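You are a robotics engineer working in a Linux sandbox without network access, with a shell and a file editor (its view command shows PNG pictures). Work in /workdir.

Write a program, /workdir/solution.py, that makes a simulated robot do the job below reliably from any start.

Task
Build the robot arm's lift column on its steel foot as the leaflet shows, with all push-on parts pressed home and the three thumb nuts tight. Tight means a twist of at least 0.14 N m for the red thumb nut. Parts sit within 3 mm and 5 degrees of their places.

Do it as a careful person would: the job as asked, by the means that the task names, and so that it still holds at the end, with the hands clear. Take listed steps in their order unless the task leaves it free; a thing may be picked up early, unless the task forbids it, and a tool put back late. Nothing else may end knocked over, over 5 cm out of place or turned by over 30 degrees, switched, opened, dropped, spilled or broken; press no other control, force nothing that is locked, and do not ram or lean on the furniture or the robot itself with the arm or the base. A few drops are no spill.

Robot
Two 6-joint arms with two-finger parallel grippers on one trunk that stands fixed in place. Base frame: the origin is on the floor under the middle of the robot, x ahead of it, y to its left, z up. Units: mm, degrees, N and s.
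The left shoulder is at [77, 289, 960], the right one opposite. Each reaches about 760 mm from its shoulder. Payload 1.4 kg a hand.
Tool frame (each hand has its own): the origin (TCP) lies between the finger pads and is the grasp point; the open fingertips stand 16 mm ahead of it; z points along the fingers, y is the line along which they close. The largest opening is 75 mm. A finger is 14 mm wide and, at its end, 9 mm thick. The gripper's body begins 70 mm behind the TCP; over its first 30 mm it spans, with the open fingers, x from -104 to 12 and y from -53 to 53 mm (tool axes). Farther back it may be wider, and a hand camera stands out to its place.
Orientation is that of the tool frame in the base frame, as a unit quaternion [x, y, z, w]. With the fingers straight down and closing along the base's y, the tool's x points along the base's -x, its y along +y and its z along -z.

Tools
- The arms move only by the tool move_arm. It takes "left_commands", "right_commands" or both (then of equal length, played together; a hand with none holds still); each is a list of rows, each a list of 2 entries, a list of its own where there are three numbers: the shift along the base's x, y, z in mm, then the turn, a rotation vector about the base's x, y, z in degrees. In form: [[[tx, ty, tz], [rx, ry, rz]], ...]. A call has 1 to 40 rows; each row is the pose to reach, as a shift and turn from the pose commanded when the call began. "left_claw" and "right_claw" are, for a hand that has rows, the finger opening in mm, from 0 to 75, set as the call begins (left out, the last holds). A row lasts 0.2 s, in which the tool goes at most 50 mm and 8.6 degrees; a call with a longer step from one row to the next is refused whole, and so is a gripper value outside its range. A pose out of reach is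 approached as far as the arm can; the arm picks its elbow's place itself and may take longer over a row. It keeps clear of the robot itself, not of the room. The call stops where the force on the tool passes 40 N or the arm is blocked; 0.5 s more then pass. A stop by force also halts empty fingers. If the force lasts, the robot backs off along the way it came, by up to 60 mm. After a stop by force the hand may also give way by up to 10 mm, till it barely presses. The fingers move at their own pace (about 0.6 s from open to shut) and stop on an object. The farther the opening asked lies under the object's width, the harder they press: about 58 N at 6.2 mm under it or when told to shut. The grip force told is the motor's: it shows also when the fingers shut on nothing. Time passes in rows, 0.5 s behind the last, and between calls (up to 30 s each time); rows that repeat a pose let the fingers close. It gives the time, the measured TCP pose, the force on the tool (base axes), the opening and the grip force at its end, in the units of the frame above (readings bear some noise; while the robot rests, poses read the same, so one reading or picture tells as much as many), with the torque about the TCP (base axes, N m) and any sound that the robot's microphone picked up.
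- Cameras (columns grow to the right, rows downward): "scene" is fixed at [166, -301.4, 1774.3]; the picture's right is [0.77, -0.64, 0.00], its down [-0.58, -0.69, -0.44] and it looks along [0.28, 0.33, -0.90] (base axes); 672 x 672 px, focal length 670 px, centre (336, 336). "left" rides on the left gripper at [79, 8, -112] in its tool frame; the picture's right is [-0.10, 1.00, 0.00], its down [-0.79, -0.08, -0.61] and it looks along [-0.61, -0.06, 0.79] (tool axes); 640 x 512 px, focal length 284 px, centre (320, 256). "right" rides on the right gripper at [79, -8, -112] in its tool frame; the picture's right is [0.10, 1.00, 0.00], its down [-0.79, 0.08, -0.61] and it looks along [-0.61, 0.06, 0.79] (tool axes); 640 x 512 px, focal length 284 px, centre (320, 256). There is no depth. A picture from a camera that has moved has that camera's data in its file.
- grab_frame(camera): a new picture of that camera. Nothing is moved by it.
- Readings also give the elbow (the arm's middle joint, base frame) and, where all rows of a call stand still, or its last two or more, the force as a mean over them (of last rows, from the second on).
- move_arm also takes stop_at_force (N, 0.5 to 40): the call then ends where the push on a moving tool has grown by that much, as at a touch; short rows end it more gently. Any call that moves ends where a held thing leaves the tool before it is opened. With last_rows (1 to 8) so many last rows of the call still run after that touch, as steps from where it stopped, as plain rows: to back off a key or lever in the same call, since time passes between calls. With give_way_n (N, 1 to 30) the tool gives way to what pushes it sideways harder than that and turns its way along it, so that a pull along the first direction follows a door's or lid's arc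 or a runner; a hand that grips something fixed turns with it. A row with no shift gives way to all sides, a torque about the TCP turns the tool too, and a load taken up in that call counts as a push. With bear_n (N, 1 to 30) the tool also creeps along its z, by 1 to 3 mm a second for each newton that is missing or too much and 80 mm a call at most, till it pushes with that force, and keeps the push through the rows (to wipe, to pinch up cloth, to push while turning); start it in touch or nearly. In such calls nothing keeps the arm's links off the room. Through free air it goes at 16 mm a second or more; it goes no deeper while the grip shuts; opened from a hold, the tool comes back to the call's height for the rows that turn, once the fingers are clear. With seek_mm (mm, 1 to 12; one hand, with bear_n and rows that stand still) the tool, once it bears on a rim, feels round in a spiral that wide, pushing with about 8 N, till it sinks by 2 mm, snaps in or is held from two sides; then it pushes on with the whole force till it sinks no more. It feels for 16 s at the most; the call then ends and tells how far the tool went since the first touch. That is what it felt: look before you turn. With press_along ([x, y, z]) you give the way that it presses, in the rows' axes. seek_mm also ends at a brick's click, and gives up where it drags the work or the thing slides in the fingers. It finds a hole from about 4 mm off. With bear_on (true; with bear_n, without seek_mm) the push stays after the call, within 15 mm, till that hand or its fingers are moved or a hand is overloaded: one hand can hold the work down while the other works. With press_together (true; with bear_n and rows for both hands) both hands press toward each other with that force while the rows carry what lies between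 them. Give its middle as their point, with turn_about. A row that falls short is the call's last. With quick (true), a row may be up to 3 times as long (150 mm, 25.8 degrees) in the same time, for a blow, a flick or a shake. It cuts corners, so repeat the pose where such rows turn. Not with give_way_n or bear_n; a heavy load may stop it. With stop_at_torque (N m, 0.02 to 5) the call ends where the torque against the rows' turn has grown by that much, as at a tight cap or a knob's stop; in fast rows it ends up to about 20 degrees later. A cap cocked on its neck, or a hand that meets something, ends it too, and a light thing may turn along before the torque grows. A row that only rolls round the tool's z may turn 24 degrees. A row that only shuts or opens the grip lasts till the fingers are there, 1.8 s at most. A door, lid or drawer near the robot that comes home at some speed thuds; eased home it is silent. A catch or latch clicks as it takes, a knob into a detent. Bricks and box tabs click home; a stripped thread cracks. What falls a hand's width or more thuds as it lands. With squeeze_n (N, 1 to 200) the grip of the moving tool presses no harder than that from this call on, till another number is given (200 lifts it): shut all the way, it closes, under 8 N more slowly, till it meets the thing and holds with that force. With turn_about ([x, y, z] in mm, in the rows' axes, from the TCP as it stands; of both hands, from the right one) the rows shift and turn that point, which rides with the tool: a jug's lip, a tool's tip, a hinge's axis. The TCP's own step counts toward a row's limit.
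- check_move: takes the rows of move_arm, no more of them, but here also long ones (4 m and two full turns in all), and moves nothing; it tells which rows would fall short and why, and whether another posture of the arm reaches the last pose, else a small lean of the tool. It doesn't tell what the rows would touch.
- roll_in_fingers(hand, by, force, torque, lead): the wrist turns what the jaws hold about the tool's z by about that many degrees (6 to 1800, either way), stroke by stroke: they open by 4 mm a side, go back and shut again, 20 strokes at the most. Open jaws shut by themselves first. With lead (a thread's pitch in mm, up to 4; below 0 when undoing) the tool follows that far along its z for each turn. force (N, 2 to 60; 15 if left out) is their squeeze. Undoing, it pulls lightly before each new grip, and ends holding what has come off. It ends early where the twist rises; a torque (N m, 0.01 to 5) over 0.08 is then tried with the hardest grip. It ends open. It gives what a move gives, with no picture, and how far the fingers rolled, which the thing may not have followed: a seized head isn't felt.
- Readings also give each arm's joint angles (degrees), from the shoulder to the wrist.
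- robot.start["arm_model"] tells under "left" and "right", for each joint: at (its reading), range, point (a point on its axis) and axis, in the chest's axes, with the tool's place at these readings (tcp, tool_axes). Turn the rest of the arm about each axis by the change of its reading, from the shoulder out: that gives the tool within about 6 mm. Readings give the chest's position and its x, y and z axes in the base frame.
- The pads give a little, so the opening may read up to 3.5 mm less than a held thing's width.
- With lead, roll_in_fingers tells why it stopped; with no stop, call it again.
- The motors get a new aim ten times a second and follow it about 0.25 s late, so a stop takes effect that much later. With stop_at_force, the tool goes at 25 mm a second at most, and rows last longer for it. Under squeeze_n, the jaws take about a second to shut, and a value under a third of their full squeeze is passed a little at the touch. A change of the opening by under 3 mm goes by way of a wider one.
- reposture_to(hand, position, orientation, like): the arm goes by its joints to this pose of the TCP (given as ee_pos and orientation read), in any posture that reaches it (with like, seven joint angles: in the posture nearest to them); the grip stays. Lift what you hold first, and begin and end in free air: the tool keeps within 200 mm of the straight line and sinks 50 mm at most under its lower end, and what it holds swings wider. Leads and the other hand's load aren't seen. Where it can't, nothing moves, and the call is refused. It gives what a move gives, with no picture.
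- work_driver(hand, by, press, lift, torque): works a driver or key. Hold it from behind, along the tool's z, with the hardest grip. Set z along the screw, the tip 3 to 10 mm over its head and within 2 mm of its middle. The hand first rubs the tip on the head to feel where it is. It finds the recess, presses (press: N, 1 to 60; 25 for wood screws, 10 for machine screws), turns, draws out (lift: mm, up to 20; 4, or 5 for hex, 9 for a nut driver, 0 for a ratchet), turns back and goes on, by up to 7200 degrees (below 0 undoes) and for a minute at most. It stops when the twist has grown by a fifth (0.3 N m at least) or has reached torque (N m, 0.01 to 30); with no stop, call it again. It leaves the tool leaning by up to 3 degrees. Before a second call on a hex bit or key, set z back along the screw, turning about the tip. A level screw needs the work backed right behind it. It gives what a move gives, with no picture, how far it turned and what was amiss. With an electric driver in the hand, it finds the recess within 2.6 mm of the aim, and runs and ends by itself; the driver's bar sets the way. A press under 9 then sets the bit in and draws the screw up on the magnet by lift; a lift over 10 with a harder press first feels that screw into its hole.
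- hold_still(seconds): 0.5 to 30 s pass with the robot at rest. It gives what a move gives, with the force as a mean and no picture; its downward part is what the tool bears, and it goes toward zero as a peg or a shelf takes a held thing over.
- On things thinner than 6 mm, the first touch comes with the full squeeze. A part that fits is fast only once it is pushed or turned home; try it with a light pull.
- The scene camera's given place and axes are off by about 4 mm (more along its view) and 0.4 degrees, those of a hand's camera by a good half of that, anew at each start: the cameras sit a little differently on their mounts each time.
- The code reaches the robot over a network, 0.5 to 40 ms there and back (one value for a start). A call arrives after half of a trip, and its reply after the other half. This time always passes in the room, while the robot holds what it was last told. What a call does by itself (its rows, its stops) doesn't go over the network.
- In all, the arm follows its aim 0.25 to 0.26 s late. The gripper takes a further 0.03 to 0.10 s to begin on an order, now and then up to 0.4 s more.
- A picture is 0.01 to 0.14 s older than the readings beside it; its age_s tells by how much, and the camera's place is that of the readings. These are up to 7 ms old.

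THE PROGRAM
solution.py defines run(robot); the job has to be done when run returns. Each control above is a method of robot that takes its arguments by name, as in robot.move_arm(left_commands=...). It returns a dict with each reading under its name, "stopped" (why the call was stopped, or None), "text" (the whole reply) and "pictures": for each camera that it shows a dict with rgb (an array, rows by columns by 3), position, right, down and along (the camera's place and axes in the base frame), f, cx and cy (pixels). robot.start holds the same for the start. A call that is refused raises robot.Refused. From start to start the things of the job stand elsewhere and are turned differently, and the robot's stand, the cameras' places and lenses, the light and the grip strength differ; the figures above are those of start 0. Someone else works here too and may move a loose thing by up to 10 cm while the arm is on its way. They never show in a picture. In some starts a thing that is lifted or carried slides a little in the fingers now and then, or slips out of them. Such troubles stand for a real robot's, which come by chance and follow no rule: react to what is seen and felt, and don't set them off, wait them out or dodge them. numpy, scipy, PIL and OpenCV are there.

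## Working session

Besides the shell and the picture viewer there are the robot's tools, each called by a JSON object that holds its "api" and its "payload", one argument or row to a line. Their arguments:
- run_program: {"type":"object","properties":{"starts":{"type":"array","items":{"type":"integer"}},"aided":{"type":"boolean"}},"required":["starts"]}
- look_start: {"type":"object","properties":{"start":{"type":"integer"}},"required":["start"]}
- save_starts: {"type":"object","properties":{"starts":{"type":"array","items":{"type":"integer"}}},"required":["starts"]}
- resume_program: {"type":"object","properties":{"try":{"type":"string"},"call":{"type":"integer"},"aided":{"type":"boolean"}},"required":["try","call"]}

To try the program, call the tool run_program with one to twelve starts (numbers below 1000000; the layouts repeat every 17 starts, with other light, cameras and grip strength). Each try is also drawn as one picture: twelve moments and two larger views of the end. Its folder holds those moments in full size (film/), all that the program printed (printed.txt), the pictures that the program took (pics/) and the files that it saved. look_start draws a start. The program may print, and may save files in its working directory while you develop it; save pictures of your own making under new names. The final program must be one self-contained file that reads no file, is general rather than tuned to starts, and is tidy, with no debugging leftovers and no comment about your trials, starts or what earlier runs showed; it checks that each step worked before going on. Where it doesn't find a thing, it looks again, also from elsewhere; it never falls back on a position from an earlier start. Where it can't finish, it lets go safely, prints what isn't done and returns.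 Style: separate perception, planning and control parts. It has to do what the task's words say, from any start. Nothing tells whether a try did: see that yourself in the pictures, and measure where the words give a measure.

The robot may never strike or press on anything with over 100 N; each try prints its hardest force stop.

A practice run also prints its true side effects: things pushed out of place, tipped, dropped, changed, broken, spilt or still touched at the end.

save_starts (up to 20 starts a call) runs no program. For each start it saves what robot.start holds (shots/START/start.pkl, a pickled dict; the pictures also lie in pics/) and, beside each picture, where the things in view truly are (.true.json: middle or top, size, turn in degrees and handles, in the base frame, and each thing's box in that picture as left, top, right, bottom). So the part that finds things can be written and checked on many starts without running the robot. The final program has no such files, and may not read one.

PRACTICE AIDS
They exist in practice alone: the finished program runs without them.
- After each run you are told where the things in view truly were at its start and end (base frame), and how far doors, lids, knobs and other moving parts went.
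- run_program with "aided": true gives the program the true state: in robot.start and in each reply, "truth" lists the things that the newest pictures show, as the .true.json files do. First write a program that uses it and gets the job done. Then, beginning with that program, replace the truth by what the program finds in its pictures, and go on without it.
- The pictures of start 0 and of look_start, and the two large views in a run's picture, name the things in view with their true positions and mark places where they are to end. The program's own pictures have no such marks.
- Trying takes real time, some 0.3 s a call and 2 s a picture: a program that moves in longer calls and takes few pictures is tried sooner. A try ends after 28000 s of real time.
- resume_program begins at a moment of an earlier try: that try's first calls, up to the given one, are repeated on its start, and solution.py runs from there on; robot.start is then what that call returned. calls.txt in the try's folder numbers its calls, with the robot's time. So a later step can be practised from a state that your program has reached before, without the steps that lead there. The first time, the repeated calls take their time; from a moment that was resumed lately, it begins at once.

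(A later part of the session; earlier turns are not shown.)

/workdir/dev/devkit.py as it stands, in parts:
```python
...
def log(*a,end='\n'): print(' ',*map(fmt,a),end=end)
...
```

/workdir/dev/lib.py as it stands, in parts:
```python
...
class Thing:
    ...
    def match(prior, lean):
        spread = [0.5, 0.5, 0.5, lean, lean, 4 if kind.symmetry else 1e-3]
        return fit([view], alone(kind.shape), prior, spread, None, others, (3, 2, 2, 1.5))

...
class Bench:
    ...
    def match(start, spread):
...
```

```bash
cd /workdir/dev; cat > fv.py <<'E'
import sys,re
for l in open(f'/workdir/runs/{sys.argv[1]}/log.txt'):
    l=re.sub(r' +',' ',l.strip()); l=re.sub(r'(\d)\.\d([ \],)])',r'\1\2',l) if not l.startswith(('fallen','pick')) else re.sub(r',\[[^\]]*\]','',l)
    if l.startswith('=='): print('\n'+l[:50],end=' ')
    elif l.startswith('plan'): m=re.match(r'plan (\w)\w+ (\w)\w+ merit (\S+) tilt (\S+).*slant (\S+) t \S+ (.*)',l); print(f'\n P{m[1]}{m[2]} m{m[3]} t{m[4]} s{m[5]} {m[6][-6:]}',end=' ')
    elif l.startswith('pick fit'): print('q'+l.split()[2],end=' ')
    elif re.match(r'f\d+ truth',l): print('\n ',l.replace(' truth','')[:60],end=' ')
    elif l.startswith('fallen'): print(l[7:70],end=' ')
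    elif l.startswith(('DROP','RESTORED','ERR','TOUCH','CUT','SLIP')): print(l[:150],end=' ')
    elif l.startswith('TROUBLE'): print('<'+l[16:50]+'>',end=' ')
    elif l.startswith('set down'): print('down',end=' ')
print()
E
for s in 102 106; do python fv.py 032_start$s | cut -c1-220 | head -70; done
```

```text
== 0 rod bearing 90 call 94 t 163 cpu 103 q0.99 q0.95 DROP [371 -163 782] 89.4 
  f1 ([383 -125 756],90,33,[738 775]) 1 ( 1 71,0.51) 
  f2 ([383 -125 756],90,33,[738 775]) 4 ( 1 71,0.49) ( 1 71,0.47) 
  f3 ([383 -125 756],90,33,[738 775]) 41 ( 1 71,0.56) ( 1 71,0.47) ( 1 71,0.46) 
 PTl m104 t-15 s0 g 1 71 q0.11 <"it isn't where it was") fit_part:> 
  f4 ([383 -125 756],90,33,[738 775]) 39 ( 1 71,0.56) ( 1 71,0.56) (g 1 0,0.50) ( 1 71,0.46) 
 PTr m102 t39 s0 g 1 71 q0.47 q0.44 down 
  f5 ([353 -85 760],180,-41,[742 778]) 1 (aring,0.59) ( 1 71,0.48) 
  f6 ([353 -85 760],180,-41,[742 778]) 2 (aring,0.76) ( 1 71,0.51) ( 1 71,0.51) 
 PTr m28 t39 s0 earing q0.69 q0.69 RESTORED 0.07 down 
== 1 shaft coupler 90 call 303 t 549 cpu 218 q0.51 q0.64 DROP [371 120 782] 89.5 
  f7 ([351 124 751],90,-120,[741 762]) 1 ( 1 90,0.68) ( 1 90,0.68) (upler,0.50) (upler,0.49) 
  f8 ([351 124 751],90,-120,[741 762]) 2 ( 1 90,0.96) ( 1 90,0.92) (upler,0.55) (upler,0.55) 
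 PFl m96 t16 s0 r 1 90 q0.94 q0.91 down 
  f9 ([360 127 751],90,150,[741 762]) 1 ( 1 90,0.63) ( 1 90,0.63) (upler,0.47) (upler,0.47) 
  f10 ([360 127 751],90,150,[741 762]) 2 ( 1 90,0.85) ( 1 90,0.85) (upler,0.53) (upler,0.51) 
 PFl m96 t0 s0 r 1 90 q0.94 q0.89 down 
  f11 ([367 133 751],90,-30,[741 762]) 1 ( 1 90,0.62) ( 1 90,0.62) (upler,0.48) (upler,0.47) 
  f12 ([367 133 751],90,-30,[741 762]) 2 ( 1 90,0.84) ( 1 90,0.84) (upler,0.54) (upler,0.52) 
 PFl m96 t0 s0 r 1 90 q0.87 q0.85 down 
  f13 ([358 148 751],89,150,[742 761]) 1 ( 1 90,0.65) ( 1 90,0.65) (upler,0.52) (upler,0.51) 
  f14 ([358 148 751],89,150,[742 761]) 2 ( 1 90,0.86) ( 1 90,0.85) (upler,0.54) (upler,0.53) 
 PTr m99 t51 s0 r 1 90 q0.81 q0.66 down 
  f15 ([354 123 754],180,-111,[742 767]) 1 (upler,0.57) (upler,0.56) ( 1 90,0.50) ( 1 90,0.46) 
  f16 ([354 123 754],180,-111,[742 767]) 2 (upler,0.74) (upler,0.73) ( 1 90,0.56) ( 1 90,0.55) 
 PTl m26 t-30 s0 oupler q0.43 q0.46 RESTORED 0.10 down 
== 2 pinion 90 call 404 t 780 cpu 279 q0.93 q0.74 DROP [512 -274 799] 89.9 
  f17 ([432 -272 749],0,13,[742 755]) 1 (inion,0.61) ( 1 40,0.59) ( 1 90,0.48) (1 180,0.47) 
  f18 ([432 -272 749],0,13,[742 755]) 2 (inion,0.81) ( 1 40,0.69) (1 180,0.64) ( 1 90,0.56) 
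 PTr m31 t16 s0 pinion q0.85 q0.92 RESTORED 0.17 down 
== 3 spindle 90 call 433 t 835 cpu 291 q0.36 ERR Trouble("it isn't where it was") run:2636>pick:2396>lose:2373 t 840.4 
== 99 end call 435 t 840.4 

== 0 stepper motor 90 call 36 t 81 cpu 38 q0.83 q0.75 DROP [502 66 778] 87.4 
  f1 ([479 102 763],90,144,[742 784]) 1 ( 1 90,0.50) 
  f2 ([479 102 763],90,144,[742 784]) 4 ( 1 90,0.69) ( 1 90,0.55) ( 1 90,0.53) ( 1 90,0.48) 
 PTl m101 t56 s0 r 1 90 q0.64 q0.74 down 
  f3 ([436 138 772],0,-120,[742 802]) 1 (motor,0.66) (motor,0.66) ( 1 90,0.55) ( 1 90,0.49) 
  f4 ([436 138 772],0,-120,[742 802]) 2 (motor,0.82) (motor,0.81) ( 1 90,0.63) ( 1 90,0.53) 
 PTl m23 t51 s0  motor q0.85 q0.88 RESTORED 2.0 down 
== 1 thumb nut 110 call 89 t 247 cpu 112 q0.99 q0.88 DROP [477 -272 885] 110.0 
  f5 1 ( 1 90,0.68) ( 1 90,0.65) ( 1 90,0.55) (1 180,0.54) 
  f6 2 ( 1 90,0.94) (1 180,0.69) ( 1 90,0.63) (1 180,0.59) ERR Failure('it is out of reach') run:2648>fit_part:2476 t 280.0 
== 2 rod bearing 0.001 call 104 t 280 cpu 126 q0.96 q0.94 ERR TypeError("'NoneType' object is not subscriptable") run:2645>travel:1837>route:1825>solve:1684>inverse:285 t 299.4 
== 3 ball bearing 90 call 112 t 300 cpu 133 q0.99 q0.95 DROP [408 -257 797] 90.2 
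  f7 ([401 -278 753],90,97,[738 768]) 1 ( 1 90,0.56) 
  f8 ([401 -278 753],90,97,[738 768]) 4  
  f9 ([401 -278 753],90,97,[738 768]) 29 ( 1 90,0.78) ( 1 90,0.50) 
 PTr m96 t45 s0 g 1 90 q0.81 q0.61 down 
  f10 ([343 -294 746],0,97,[742 750]) 1 (aring,0.71) (aring,0.71) ( 1 90,0.50) ( 1 90,0.47) 
  f11 ([343 -294 746],0,97,[742 750]) 2 (aring,0.97) (aring,0.97) ( 1 90,0.58) (g 1 0,0.47) 
 PTr m32 t16 s0 earing q0.93 q0.91 RESTORED 0.12 down 
== 99 end call 214 t 494.3 
```

```bash
cd /workdir; wc -l src/*; ls runs | tail -30; cat dev/cfg.json
```

```text
    17 src/00_head.py
   220 src/10_geometry.py
   136 src/20_robot.py
   191 src/30_kit.py
   199 src/40_view.py
   293 src/43_find.py
    43 src/48_bench.py
    72 src/49_sight.py
   136 src/50_terrain.py
   211 src/55_grasps.py
    55 src/58_vantage.py
   207 src/70_arm.py
    65 src/75_hands.py
   160 src/80_survey.py
   323 src/85_insertion.py
   132 src/88_fitter.py
    21 src/90_job.py
  2481 total
027_start62
028_start68
028_start69
028_start70
028_start71
028_start72
028_start73
028_start74
028_start75
028_start79
029_start79
030_start71
030_start74
030_start75
030_start76
030_start77
030_start78
030_start79
030_start80
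030_start81
031_start82
031_start83
031_start84
031_start88
031_start92
031_start93
032_start101
032_start102
032_start103
032_start106
{"101": [[12, null, null], [1, 90, null], [11, 90, null], [7, 90, null]], "102": [[6, 90, null], [2, 90, null], [8, 90, null], [3, 90, null]], "103": [[0, 0.001, [7, 7]], [12, 90, null], [4, 90, null], [1, 60, null]], "106": [[0, 90, null], [11, 110, null], [6, 0.001, [45, -45]], [10, 90, null]]}
```

```bash
cd /workdir/dev; python fv.py 032_start101 | cut -c1-220 | head -120
```

```text
== 0 hand wheel None call 38 t 85 cpu 40 
 PTr m30 t39 s-16  wheel q0.78 q0.72 RESTORED 16.1 down 
== 1 limit switch 90 call 51 t 112 cpu 45 q0.95 q0.94 DROP [589 14 804] 91.8 
  f1 ([567 27 748],109,-91,[737 759]) 1 (0 110,0.50) (0 110,0.46) ( 0 73,0.45) 
  f2 ([567 27 748],109,-91,[737 759]) 4 (0 110,0.65) (1 101,0.45) (witch,0.45) 
 PTl m79 t39 s0  0 110 q0.69 q0.55 <'the fingers have missed it') fit_> 
  f3 ([567 26 748],109,-91,[737 759]) 34 (0 110,0.69) ( 0 73,0.53) (1 101,0.49) (1 101,0.47) 
 PTr m82 t45 s0  0 110 q0.62 q0.57 <'the fingers have missed it') fit_> 
  f4 ([567 26 748],109,-91,[737 759]) 40 (0 110,0.68) ( 0 73,0.56) (1 101,0.48) (1 101,0.46) 
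 PTl m80 t45 s0  0 110 q0.67 q0.58 <'the fingers have missed it') fit_> 
  f5 ([567 25 748],109,-91,[737 759]) 34 (0 110,0.70) ( 0 73,0.54) ( 0 73,0.54) (1 101,0.49) 
 PTr m79 t45 s0  0 110 q0.64 q0.58 <'the fingers have missed it') fit_> 
  f6 ([567 27 748],109,-91,[737 759]) 36 (0 110,0.71) (1 101,0.67) ( 0 73,0.54) (witch,0.46) 
 PTl m77 t45 s0  0 110 q0.60 q0.60 <'the fingers have missed it') fit_> 
  f7 ([568 26 748],109,-91,[737 759]) 36 (0 110,0.70) ( 0 73,0.55) (1 101,0.54) (1 101,0.50) 
 PTr m76 t45 s0  0 110 q0.64 q0.56 <'the fingers have missed it') fit_> 
  f8 ([568 26 748],109,-91,[737 759]) 37 (0 110,0.72) (1 101,0.57) ( 0 73,0.56) (0 110,0.49) 
 PFr m76 t32 s0  0 110 q0.71 q0.52 <'the fingers have missed it') fit_> 
  f9 ([568 26 748],109,-91,[737 759]) 38 (0 110,0.76) (1 101,0.66) ( 0 73,0.55) (0 110,0.47) 
 PFr m75 t32 s0  0 110 q0.68 q0.55 <'the fingers have missed it') fit_> 
  f10 ([568 27 748],109,-91,[737 759]) 37 (0 110,0.77) (1 101,0.64) ( 0 73,0.48) 
 PTl m74 t45 s0  0 110 q0.65 q0.56 <'the fingers have missed it') fit_> 
  f11 ([568 27 748],109,-91,[737 759]) 35 (0 110,0.71) (1 101,0.68) ( 0 73,0.54) (1 101,0.46) ERR Failure('it is out of reach') run:2648>fit_part:2476 t 1794.7 
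== 2 thumb nut 90 call 858 t 1794 cpu 668 q0.87 q0.90 DROP [410 -307 779] 89.8 
  f12 1 ( 1 90,0.68) ( 1 90,0.68) (t 1 0,0.65) ( 1 90,0.60) 
  f13 2 ( 1 90,0.89) ( 1 90,0.89) (1 180,0.62) (1 180,0.61) 
 PTr m99 t51 s0 t 1 90 q0.88 q0.81 down 
  f14 1 (b nut,0.69) (b nut,0.69) (t 1 0,0.62) (1 180,0.61) 
  f15 2 (b nut,0.91) (b nut,0.91) (1 180,0.77) (1 180,0.77) 
 PTr m24 t16 s0 mb nut q0.98 q0.94 RESTORED 0.56 down 
== 3 servo 90 call 903 t 1942 cpu 719 q0.93 q0.85 DROP [625 -296 844] 68.8 
  f16 ([524 -329 748],90,120,[742 754]) 1  
  f17 ([524 -329 748],90,120,[742 754]) 2  
  f18 ([524 -329 748],90,120,[742 754]) 42 ( 0 90,0.88) ( 1 90,0.73) ( 1 90,0.72) (servo,0.63) ERR Failure('it is out of reach') run:2648>fit_part:2476 t 2089.0 
== 99 end call 999 t 2089.0 
```

```bash
cd /workdir/dev; python fv.py 032_start103 | cut -c1-220 | head -120; python fv.py 032_start102 | cut -c1-220 | head -60
```

```text
== 0 stepper motor 0.001 call 95 t 159 cpu 58 q0.86 q0.82 ERR TypeError("'NoneType' object is not subscriptable") run:2645>travel:1837>route:1825>solve:1684>inverse:285 t 180.5 
== 1 hand wheel 90 call 104 t 181 cpu 61 q0.79 q0.72 DROP [596 -238 844] 60.6 
  f1 ([626 -272 752],0,-18,[742 762]) 1  
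  f2 ([626 -272 752],0,-18,[742 762]) 4  
  f3 ([626 -272 752],0,-18,[742 762]) 32 (1 180,0.45) 
  f4 ([627 -137 758],54,42,[738 778]) 52 ( 1 56,0.49) ERR Failure("it can't be found") run:2648>fit_part:2473><lambda>:2647>stock:2454 t 377.6 
== 2 bump stop 90 call 225 t 377 cpu 116 q0.83 q0.87 DROP [537 103 804] 94.2 
  f5 ([526 206 755],90,-93,[742 769]) 1 ( 1 90,0.67) ( stop,0.47) 
  f6 ([526 206 755],90,-93,[742 769]) 3 ( 1 90,0.91) ( stop,0.56) ( 1 90,0.45) 
 PFl m94 t32 s-10 p 1 90 q0.85 q0.72 down 
  f7 ([393 148 755],90,-150,[742 769]) 1 ( 1 90,0.70) ( 1 90,0.69) ( stop,0.48) ( stop,0.48) 
  f8 ([393 148 755],90,-150,[742 769]) 2 ( 1 90,0.97) ( 1 90,0.96) ( stop,0.49) ( stop,0.48) 
 PTr m98 t-26 s0 p 1 90 q0.79 q0.88 down 
  f9 ([376 148 750],180,-71,[742 758]) 1 ( stop,0.69) ( stop,0.69) ( 1 90,0.57) ( 1 90,0.50) 
  f10 ([376 148 750],180,-71,[742 758]) 2 ( stop,0.93) ( stop,0.93) ( 1 90,0.63) ( 1 90,0.55) 
 PTl m28 t-21 s0 p stop q0.93 q0.95 RESTORED 0.19 down 
== 3 limit switch 60 call 291 t 547 cpu 174 q0.65 q0.63 DROP [596 -238 799] 60.4 
  f11 ([576 -294 748],109,-50,[737 759]) 1 (0 110,0.63) ( 0 73,0.50) ( 0 73,0.48) 
  f12 ([576 -294 748],109,-50,[737 759]) 3  
  f13 ([576 -294 748],109,-50,[737 759]) 40 (1 101,0.51) (0 110,0.48) (h 1 0,0.46) 
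  f14 ([576 -294 748],109,-50,[737 759]) 64 (0 110,0.79) (1 101,0.58) (1 101,0.57) ( 0 73,0.54) 
 PFr m79 t24 s0  0 110 q0.73 q0.66 <'the fingers have missed it') fit_> 
  f15 ([576 -295 748],109,-50,[737 759]) 39 (0 110,0.77) (0 110,0.76) (1 101,0.72) (1 101,0.72) 
 PFr m77 t8 s0  0 110 q0.57 q0.72 <'the fingers have missed it') fit_> 
  f16 ([576 -295 748],109,-50,[737 759]) 37 (0 110,0.81) (0 110,0.80) (1 101,0.70) (1 101,0.68) 
 PFr m76 t24 s0  0 110 q0.70 q0.69 <'the fingers have missed it') fit_> 
  f17 ([577 -295 748],109,-50,[737 759]) 36 (1 101,0.76) (0 110,0.74) (0 110,0.73) (1 101,0.68) 
 PTr m83 t32 s0  1 101 q0.42 q0.37 <'the fingers have missed it') fit_> 
  f18 ([590 -294 748],109,-52,[737 759]) 37 (0 110,0.75) (1 101,0.75) (1 101,0.74) (0 110,0.69) 
 PFr m73 t32 s0  0 110 q0.71 q0.62 <'the fingers have missed it') fit_> 
  f19 ([590 -294 748],109,-52,[737 759]) 35 (0 110,0.82) (1 101,0.68) ( 0 73,0.55) ERR Failure('it is out of reach') run:2648>fit_part:2476 t 1562.4 
== 99 end call 863 t 1562.4 

== 0 rod bearing 90 call 94 t 163 cpu 103 q0.99 q0.95 DROP [371 -163 782] 89.4 
  f1 ([383 -125 756],90,33,[738 775]) 1 ( 1 71,0.51) 
  f2 ([383 -125 756],90,33,[738 775]) 4 ( 1 71,0.49) ( 1 71,0.47) 
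  f3 ([383 -125 756],90,33,[738 775]) 41 ( 1 71,0.56) ( 1 71,0.47) ( 1 71,0.46) 
 PTl m104 t-15 s0 g 1 71 q0.11 <"it isn't where it was") fit_part:> 
  f4 ([383 -125 756],90,33,[738 775]) 39 ( 1 71,0.56) ( 1 71,0.56) (g 1 0,0.50) ( 1 71,0.46) 
 PTr m102 t39 s0 g 1 71 q0.47 q0.44 down 
  f5 ([353 -85 760],180,-41,[742 778]) 1 (aring,0.59) ( 1 71,0.48) 
  f6 ([353 -85 760],180,-41,[742 778]) 2 (aring,0.76) ( 1 71,0.51) ( 1 71,0.51) 
 PTr m28 t39 s0 earing q0.69 q0.69 RESTORED 0.07 down 
== 1 shaft coupler 90 call 303 t 549 cpu 218 q0.51 q0.64 DROP [371 120 782] 89.5 
  f7 ([351 124 751],90,-120,[741 762]) 1 ( 1 90,0.68) ( 1 90,0.68) (upler,0.50) (upler,0.49) 
  f8 ([351 124 751],90,-120,[741 762]) 2 ( 1 90,0.96) ( 1 90,0.92) (upler,0.55) (upler,0.55) 
 PFl m96 t16 s0 r 1 90 q0.94 q0.91 down 
  f9 ([360 127 751],90,150,[741 762]) 1 ( 1 90,0.63) ( 1 90,0.63) (upler,0.47) (upler,0.47) 
  f10 ([360 127 751],90,150,[741 762]) 2 ( 1 90,0.85) ( 1 90,0.85) (upler,0.53) (upler,0.51) 
 PFl m96 t0 s0 r 1 90 q0.94 q0.89 down 
  f11 ([367 133 751],90,-30,[741 762]) 1 ( 1 90,0.62) ( 1 90,0.62) (upler,0.48) (upler,0.47) 
  f12 ([367 133 751],90,-30,[741 762]) 2 ( 1 90,0.84) ( 1 90,0.84) (upler,0.54) (upler,0.52) 
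 PFl m96 t0 s0 r 1 90 q0.87 q0.85 down 
  f13 ([358 148 751],89,150,[742 761]) 1 ( 1 90,0.65) ( 1 90,0.65) (upler,0.52) (upler,0.51) 
  f14 ([358 148 751],89,150,[742 761]) 2 ( 1 90,0.86) ( 1 90,0.85) (upler,0.54) (upler,0.53) 
 PTr m99 t51 s0 r 1 90 q0.81 q0.66 down 
  f15 ([354 123 754],180,-111,[742 767]) 1 (upler,0.57) (upler,0.56) ( 1 90,0.50) ( 1 90,0.46) 
  f16 ([354 123 754],180,-111,[742 767]) 2 (upler,0.74) (upler,0.73) ( 1 90,0.56) ( 1 90,0.55) 
 PTl m26 t-30 s0 oupler q0.43 q0.46 RESTORED 0.10 down 
== 2 pinion 90 call 404 t 780 cpu 279 q0.93 q0.74 DROP [512 -274 799] 89.9 
  f17 ([432 -272 749],0,13,[742 755]) 1 (inion,0.61) ( 1 40,0.59) ( 1 90,0.48) (1 180,0.47) 
  f18 ([432 -272 749],0,13,[742 755]) 2 (inion,0.81) ( 1 40,0.69) (1 180,0.64) ( 1 90,0.56) 
 PTr m31 t16 s0 pinion q0.85 q0.92 RESTORED 0.17 down 
== 3 spindle 90 call 433 t 835 cpu 291 q0.36 ERR Trouble("it isn't where it was") run:2636>pick:2396>lose:2373 t 840.4 
== 99 end call 435 t 840.4 
```

```bash
cd /workdir; cat src/00_head.py src/10_geometry.py src/20_robot.py
```

```text
"""Builds the lift column on its steel foot, in the order of the leaflet.

The file has six parts: geometry, models (of the robot and of the kit), perception, planning,
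control, and the job that ties them together. Units are mm, degrees and N; poses are 4 x 4
matrices in the robot's base frame unless a comment says otherwise.
"""
from collections import namedtuple
from contextlib import suppress
from dataclasses import dataclass, field
from functools import cached_property, lru_cache
from itertools import product

import cv2
import numpy as np
from scipy.optimize import linear_sum_assignment
from scipy.spatial import ConvexHull
from scipy.spatial.transform import Rotation
# ======================================================================================
# Geometry
# ======================================================================================

def turn(vector):
    """Rotation matrix of a rotation vector in degrees."""
    return Rotation.from_rotvec(np.radians(vector)).as_matrix()


def turn_vector(R):
    return np.degrees(Rotation.from_matrix(R).as_rotvec())


def pose(place=(0, 0, 0), R=np.eye(3)):
    place, R = np.asarray(place, float), np.asarray(R, float)
    T = np.zeros(np.broadcast_shapes(place.shape[:-1], R.shape[:-2]) + (4, 4))
    T[..., :3, :3], T[..., :3, 3], T[..., 3, 3] = R, place, 1
    return T


def hinge(axis, angle, place=(0, 0, 0)):
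    """Pose turned by angle (or by an array of angles) about axis 0, 1 or 2."""
    a = np.radians(angle)
    R = np.zeros(np.shape(a) + (3, 3))
    i, j = (axis + 1) % 3, (axis + 2) % 3
    R[..., axis, axis] = 1
    R[..., i, i] = R[..., j, j] = np.cos(a)
    R[..., j, i], R[..., i, j] = np.sin(a), -np.sin(a)
    return pose(place, R)


def inv(T):
    R = np.swapaxes(T[..., :3, :3], -1, -2)
    return pose(-(R @ T[..., :3, 3:])[..., 0], R)


def apply(T, points):
    """Points (n, 3) moved by one pose or by a stack of poses."""
    return np.asarray(points) @ np.swapaxes(T[..., :3, :3], -1, -2) + T[..., None, :3, 3]


def nudge(T, step):
    """T shifted and turned along its own axes by a 6-vector."""
    step = np.asarray(step, float)
    return T @ pose(step[..., :3], turn(step[..., 3:]))


def gap(A, B):
    """The 6-vector that nudges A onto B."""
    D = inv(A) @ B
    return np.r_[D[:3, 3], turn_vector(D[:3, :3])]


def raised(T, height):
    return pose(np.multiply.outer(height, [0, 0, 1])) @ T


def yaw_of(T):
    return np.degrees(np.arctan2(T[1, 0], T[0, 0]))


def lean_of(T):
    return np.degrees(np.arccos(np.clip(T[2, 2], -1, 1)))


def upright(T, z=None):
    """T without its lean; given z, at that height."""
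    return hinge(2, yaw_of(T), (*T[:2, 3], T[2, 3] if z is None else z))


def wrap(angle, period=360):
    return (angle + period / 2) % period - period / 2


def line(A, B, step=10.0, step_turn=3.0):
    """Poses on the straight way from A (left out) to B."""
    d = gap(A, B)
    n = int(max(np.linalg.norm(d[:3]) / step, np.linalg.norm(d[3:]) / step_turn)) + 1
    return nudge(A, np.arange(1, n + 1)[:, None] / n * d)


def tool_at(place, heading, tilt):
    """Tool pose with level jaws; heading is the way it looks, tilt its lean from straight down."""
    return hinge(2, heading, place) @ hinge(1, 180 - np.asarray(tilt, float))


def box(x0, x1, y0, y1, z0, z1):
    return np.array([[x0, y0], [x1, y0], [x1, y1], [x0, y1]], float), z0, z1


def ring_points(radius, z, n=12, centre=(0, 0)):
    a = (np.arange(n) + 0.5) * 2 * np.pi / n
    return np.c_[centre[0] + radius * np.cos(a), centre[1] + radius * np.sin(a), np.full(n, z)]


def grid(*axes):
    return np.stack(np.meshgrid(*axes, indexing="ij"), -1).reshape(-1, len(axes)).astype(float)


def skin(corners, step):
    """Points about step apart all over the convex hull of the corners."""
    corners = np.asarray(corners, float)
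    points = []
    for face in corners[ConvexHull(corners).simplices]:
        n = int(2 * np.linalg.norm(face - np.roll(face, 1, 0), axis=1).max() / step) + 1
        share = grid(np.arange(n + 1), np.arange(n + 1)) / n
        share = share[share.sum(1) < 1.0001]
        points.append(face[0] + share @ (face[1:] - face[0]))
    points = np.vstack(points)
    return np.vstack([corners, points[np.unique(np.round(points / step), axis=0, return_index=True)[1]]])


class Shape:
    """A solid of upright cylinders (x, y, r, z0, z1), upright convex prisms (outline, z0, z1) and
    convex hulls, with the edges that a picture shows of it. rings (x, y, r, z) and lines (a, b)
    are further edges, such as the rims of holes."""

    def __init__(self, cylinders=(), prisms=(), hulls=(), rings=(), lines=(), step=1.5):
        self.cylinders = np.array(cylinders, float).reshape(-1, 5)
        solids = [np.array([[*p, z] for p in o for z in (z0, z1)]) for o, z0, z1 in prisms] + list(hulls)
        faces = [np.unique(ConvexHull(s).equations.round(6), axis=0) for s in solids]
        self.planes = np.tile([0, 0, 0, -1e3], (len(faces), max(map(len, faces), default=1), 1))
        for planes, face in zip(self.planes, faces):
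            planes[:len(face)] = face
        self.pieces = solids + [np.vstack([ring_points(r, z, 16, (x, y)) for z in ends])
                                for x, y, r, *ends in self.cylinders]
        edges = [np.zeros((0, 9))]

        def add_line(a, b, outward):
            a, b = np.array(a, float), np.array(b, float)
            length = np.linalg.norm(b - a)
            n = int(np.clip(length / step, 1, 24))
            share = (np.arange(n)[:, None] + 0.5) / n
            edges.append(np.c_[a + share * (b - a), np.tile([*(b - a) / length, *outward], (n, 1))])

        def add_circle(x, y, r, z, side):
            unit = ring_points(1, 0, int(np.clip(6.3 * r / step, 10, 48)))
            outward = unit * abs(side) + [0, 0, -side if side else 1]
            edges.append(np.c_[[x, y, z] + r * unit, np.cross([0, 0, 1], unit), outward])

        for outline, z0, z1 in prisms:
            along = np.roll(outline, -1, 0) - outline
            out = along[:, ::-1] * [1, -1] / np.linalg.norm(along, axis=1)[:, None]
            for k, corner in enumerate(outline):
                add_line([*corner, z1], [*(corner + along[k]), z1], [*out[k], -1])
                add_line([*corner, z0], [*(corner + along[k]), z0], [*out[k], 1])
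                add_line([*corner, z0], [*corner, z1], [*(out[k] + out[k - 1]), 0])
        for x, y, r, z0, z1 in self.cylinders:
            add_circle(x, y, r, z1, 1)
            add_circle(x, y, r, z0, -1)
        for ring in rings:
            add_circle(*ring, 0)
        for a, b in lines:
            add_line(a, b, (0, 0, 0))
        edges = np.vstack(edges)
        edges = edges[~self.holds(edges[:, :3] + 0.3 * edges[:, 6:])]
        self.points, self.tangents = edges[:, :3], edges[:, 3:6]
        flanks = []
        for x, y, r, z0, z1 in self.cylinders:
            n = int(np.clip((z1 - z0) / step, 1, 20))
            flanks += [(x, y, r, z0 + (k + 0.5) / n * (z1 - z0), side) for k in range(n) for side in (-1, 1)]
        self.flanks = np.array(flanks).reshape(-1, 5)

    @cached_property
    def surface(self):
        return np.vstack([skin(piece, 6.0) for piece in self.pieces])

    @cached_property
    def ball(self):
        """The middle and the radius of a ball round it."""
        corners = np.vstack(self.pieces)
        middle = (corners.min(0) + corners.max(0)) / 2
        return middle, np.linalg.norm(corners - middle, axis=1).max() + 2

    def holds(self, points):
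        c, z = self.cylinders, points[:, 2:]
        radial = np.linalg.norm(points[:, None, :2] - c[:, :2], axis=2)
        in_cylinder = (radial < c[:, 2] - 0.05) & (z > c[:, 3] + 0.05) & (z < c[:, 4] - 0.05)
        depth = np.einsum("mkj,nj->nmk", self.planes[..., :3], points) + self.planes[..., 3]
        return in_cylinder.any(1) | (depth < -0.05).all(2).any(1)

    def edges(self, eye):
        """Edge points and their tangents, with the flanks of the cylinders as seen from eye."""
        centre, r, z, side = self.flanks[:, :2], *self.flanks[:, 2:].T
        d = eye[:2] - centre
        a = np.arctan2(d[:, 1], d[:, 0]) + side * np.arccos(r / np.maximum(np.hypot(*d.T), r))
        flank = np.c_[centre + r[:, None] * np.c_[np.cos(a), np.sin(a)], z]
        return np.vstack([self.points, flank]), np.vstack([self.tangents, np.tile([0, 0, 1.0], (len(z), 1))])

    def hides(self, eye, points, grow=-0.12):
        """Which points the solid, grown by so much, hides from eye."""
        rays, c = points - eye, self.cylinders
        with np.errstate(divide="ignore", invalid="ignore"):
            offset = eye[:2] - c[:, :2]
            a, b = (rays[:, :2] ** 2).sum(1)[:, None], rays[:, :2] @ offset.T
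            root = np.sqrt(b * b - a * ((offset ** 2).sum(1) - (c[:, 2] + grow) ** 2))
            low, high = (c[:, 3] - grow - eye[2]) / rays[:, 2:], (c[:, 4] + grow - eye[2]) / rays[:, 2:]
            enter = np.maximum((-b - root) / a, np.minimum(low, high)).clip(0)
            leave = np.minimum((-b + root) / a, np.maximum(low, high)).clip(None, 1)
            hidden = (enter < leave).any(1)
            slope = np.einsum("mkj,nj->nmk", self.planes[..., :3], rays) + 1e-12
            cross = (grow - self.planes[..., 3] - self.planes[..., :3] @ eye) / slope
            enter = np.where(slope < 0, cross, 0).max(2).clip(0)
            leave = np.where(slope > 0, cross, 1).min(2).clip(None, 1)
        return hidden | (enter < leave).any(1)


class Turned(Shape):
    """A shape in another pose."""

    def __init__(self, shape, T):
        self.shape, self.T = shape, T
        self.pieces, self.points = [apply(T, piece) for piece in shape.pieces], apply(T, shape.points)

    def edges(self, eye):
        points, tangents = self.shape.edges(apply(inv(self.T), [eye])[0])
        return apply(self.T, points), tangents @ self.T[:3, :3].T

    def hides(self, eye, points, grow=-0.12):
        return self.shape.hides(apply(inv(self.T), [eye])[0], apply(inv(self.T), points), grow)
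# ======================================================================================
# Models: the robot
# ======================================================================================

SIDES = {"left": 1, "right": -1}
JOINT_RANGE = np.array([[-120, 120], [-60, 118], [2, 175], [-88, 88], [-75, 75], [-118, 118]], float)
UPPER_ARM, FOREARM, WRIST = 264.0, (245.0, 60.0), 74.0
FLANGE = np.array([-44, 0, -166.3])
LONGEST_STRETCH = 513.0
OPEN = 75.0
JOINT_GIVE = np.array([0, 0.03, 0.02, 0.62, 0.85, 0])
JOINT_SOFTNESS = np.array([0.2, 0.16, 0.22, 3.4, 3.2, 4.5])
BASE_PLAY = 0.12
TABLE, PLATFORM_EDGE, PLATFORM_TOP = 742.0, 152, 880
PLATFORM = Shape([(65, y, 62, 0, 1010) for y in (-300, 300)], [box(-100, PLATFORM_EDGE, -452, 452, 0, PLATFORM_TOP)])
MAST = box(-100, 70, -85, 85, 0, 1700)
PLATFORM_ZONE = Shape(PLATFORM.cylinders, [box(-100, PLATFORM_EDGE + 8, -452, 452, 0, PLATFORM_TOP + 8), MAST])


def shadow_edge(eye):
    """The x up to which the platform hides the table from eye."""
    x, z = eye[..., 0], eye[..., 2]
    return np.maximum(x + (PLATFORM_EDGE - x) * (z - TABLE) / np.maximum(z - PLATFORM_TOP, 1), PLATFORM_EDGE)


def shoulder(side):
    return np.array([60, 300 * side, 959.9])


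def link_poses(side, q):
    """Poses of forearm, wrist and tool for joint angles q (..., 6)."""
    q = np.moveaxis(np.asarray(q, float), -1, 0)
    forearm = hinge(2, q[0], shoulder(side)) @ hinge(1, q[1], (20, 0, 0)) @ hinge(1, q[2] - 90, (0, 0, UPPER_ARM))
    wrist = forearm @ hinge(1, q[3] - 90, (FOREARM[0], 0, FOREARM[1]))
    return forearm, wrist, wrist @ hinge(0, q[4], (0, 0, -WRIST)) @ hinge(2, q[5]) @ hinge(1, 180, FLANGE)


def forward(side, q):
    return link_poses(side, q)[2]


def inverse(side, T):
    """Joint angles for tool poses T, and the slack left to the nearest limit (below 0: no reach)."""
    centre = T[..., :3, 3] + T[..., :3, :3] @ FLANGE - shoulder(side)
    azimuth = np.degrees(np.arctan2(centre[..., 1], centre[..., 0]))
    R = (hinge(2, -azimuth) @ T)[..., :3, :3]
    pitch = np.degrees(np.arctan2(R[..., 0, 2], -R[..., 2, 2]))
    R = hinge(1, pitch)[..., :3, :3] @ R
    yaw = np.degrees(np.arcsin(np.clip(R[..., 1, 2], -1, 1)))
    roll = np.degrees(np.arctan2(-R[..., 0, 1], -R[..., 0, 0]))
    out = np.hypot(centre[..., 0], centre[..., 1]) - WRIST * np.sin(np.radians(pitch)) - 20
    up = centre[..., 2] + WRIST * np.cos(np.radians(pitch))
    stretch, lower = np.hypot(out, up), np.hypot(*FOREARM)

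    def corner(a, b, c):
        return np.degrees(np.arccos(np.clip((a * a + b * b - c * c) / (2 * a * b), -1, 1)))

    lift = np.degrees(np.arctan2(out, up)) - corner(UPPER_ARM, stretch, lower)
    elbow = 180 - corner(UPPER_ARM, lower, stretch) + np.degrees(np.arctan2(FOREARM[1], FOREARM[0]))
    q = np.stack([azimuth, lift, elbow, 180 - pitch - lift - elbow, yaw, roll], -1)
    slack = np.minimum(q - JOINT_RANGE[:, 0], JOINT_RANGE[:, 1] - q).min(-1)
    return q, np.minimum(slack, LONGEST_STRETCH - stretch)


def overdrive(side, q, force):
    """How far each joint's aim has to lie beyond q for the tool to push with this force."""
    places = forward(side, q + np.eye(7, 6) * 0.01)[:, :3, 3]
    return (places[:6] - places[6]) @ force / 1000 / np.radians(0.01) * JOINT_SOFTNESS


def sag(side, q):
    """How far the links' own weight bends each joint beyond its motor, in degrees."""
    forearm, wrist, tool = link_poses(side, np.asarray(q)[..., None, :] + np.eye(7, 6) * 0.01)
    masses = ((0.8, tool, (-32, 0, -105)), (0.45, wrist, (25, 0, -55)), (1.8, forearm, (78, 0, 28)))
    energy = sum(9.81e-3 * mass * (link[..., 2, :] @ [*centre, 1]) for mass, link, centre in masses)
    return (energy[..., 6:] - energy[..., :6]) / np.radians(0.01) * JOINT_GIVE


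# A finger is a blade: rows of (z, x of its back edge, x of its front edge, thickness), tool frame.
BLADE = [(16, -6.4, 5.6, 3.0), (-7, -25, 6, 6.7), (-11, -29, 6, 7.4), (-25, -45, 6.3, 12.7),
         (-38, -75, 6.6, 18), (-45, -104, 7, 22), (-56, -104, 12, 22)]
PALM = grid((-104, 12), (-42, 42), (-90, -56))
PALM_CLEARANCE = np.array([(x, side * y, z) for x, y in ((10, 30), (-22, 52), (-68, 52), (-103, 33))
                           for side in (-1, 1) for z in (-100, -56)])


def finger_hulls(opening, pieces=tuple(zip(BLADE, BLADE[1:])), least=0):
    return [np.array([(x, side * (opening / 2 + y), z) for z, back, front, thick in rows
                      for x in (back, front) for y in (0, max(thick, least))])
            for side in (-1, 1) for rows in pieces]


def drum(axis, radius, start, end, centre=(0, 0, 0)):
    ends = np.vstack([ring_points(radius, start), ring_points(radius, end)])
    return np.roll(ends, axis + 1, axis=1) + centre


def camera_hulls(side):
    bar = np.vstack([grid([x], y + np.array([-4, 4]), (-124, -116)) for x, y in ((0, 0), (80, 8 * side))])
    return [bar, grid((72, 100), 8 * side + np.array([-14, 14]), (-138, -110))]


@lru_cache(128)
def hand_shape(opening, side=0):
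    """The hand with the outline of its fingers as edges; given a side, with its camera too."""
    lines = []
    for sign in (-1, 1):
        back = [(4.5, 0.1, 16), (-6.4, 0.2, 16), (-25.3, 0.6, -7), (-45, 2.6, -25)]
        front = [(5.6, 3, 15), (6, 7.4, -11.3), (6.4, 14.7, -29.8), (7, 22.3, -49.6)]
        for chain in [back, front] + [[(5.6, 0.7, 16), (5.6, 1.3, 16)]] * 3:
            chain = [(x, sign * (opening / 2 + y), z) for x, y, z in chain]
            lines += zip(chain, chain[1:])
    return Shape(hulls=finger_hulls(opening) + [PALM, HAND_MOTOR] + camera_hulls(side) * abs(side), lines=lines)


@lru_cache(128)
def hand_points(side, opening):
    """Points all over the space that the hand and its camera take up, tool frame."""
    hulls = finger_hulls(opening, [BLADE], 8) + [PALM_CLEARANCE, HAND_MOTOR] + camera_hulls(side)
    return np.vstack([skin(hull, 5.0) for hull in hulls])


HAND_MOTOR = drum(2, 31, -170, -90, (-44, 0, 0))
WRIST_POINTS = np.vstack([skin(drum(0, 33, -35, 88, (0, 0, -WRIST)), 11), skin(drum(1, 35, -42, 42), 11),
                          skin(grid((0, 88), (-33, 33), (-WRIST, 0)), 11)])
FOREARM_POINTS = skin(drum(0, 38, 0, FOREARM[0], (0, 0, FOREARM[1])), 12)


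def arm_points(side, q, hand):
    """Points all over an arm at postures q, given those of its hand."""
    forearm, wrist, tool = link_poses(side, q)
    return np.concatenate([apply(tool, hand), apply(wrist, WRIST_POINTS), apply(forearm, FOREARM_POINTS)], -2)


# An arm's errors: six joint offsets, a nudge of its base and a nudge of its camera.
ARM_ERROR_SPREAD = np.array([1, 0.7, 0.7, 2, 2, 2] + [8, 4, 2.5, 0.4, 0.7, 0.01] + [0.5, 0.5, 1, 0.15, 0.15, 0.15])
```

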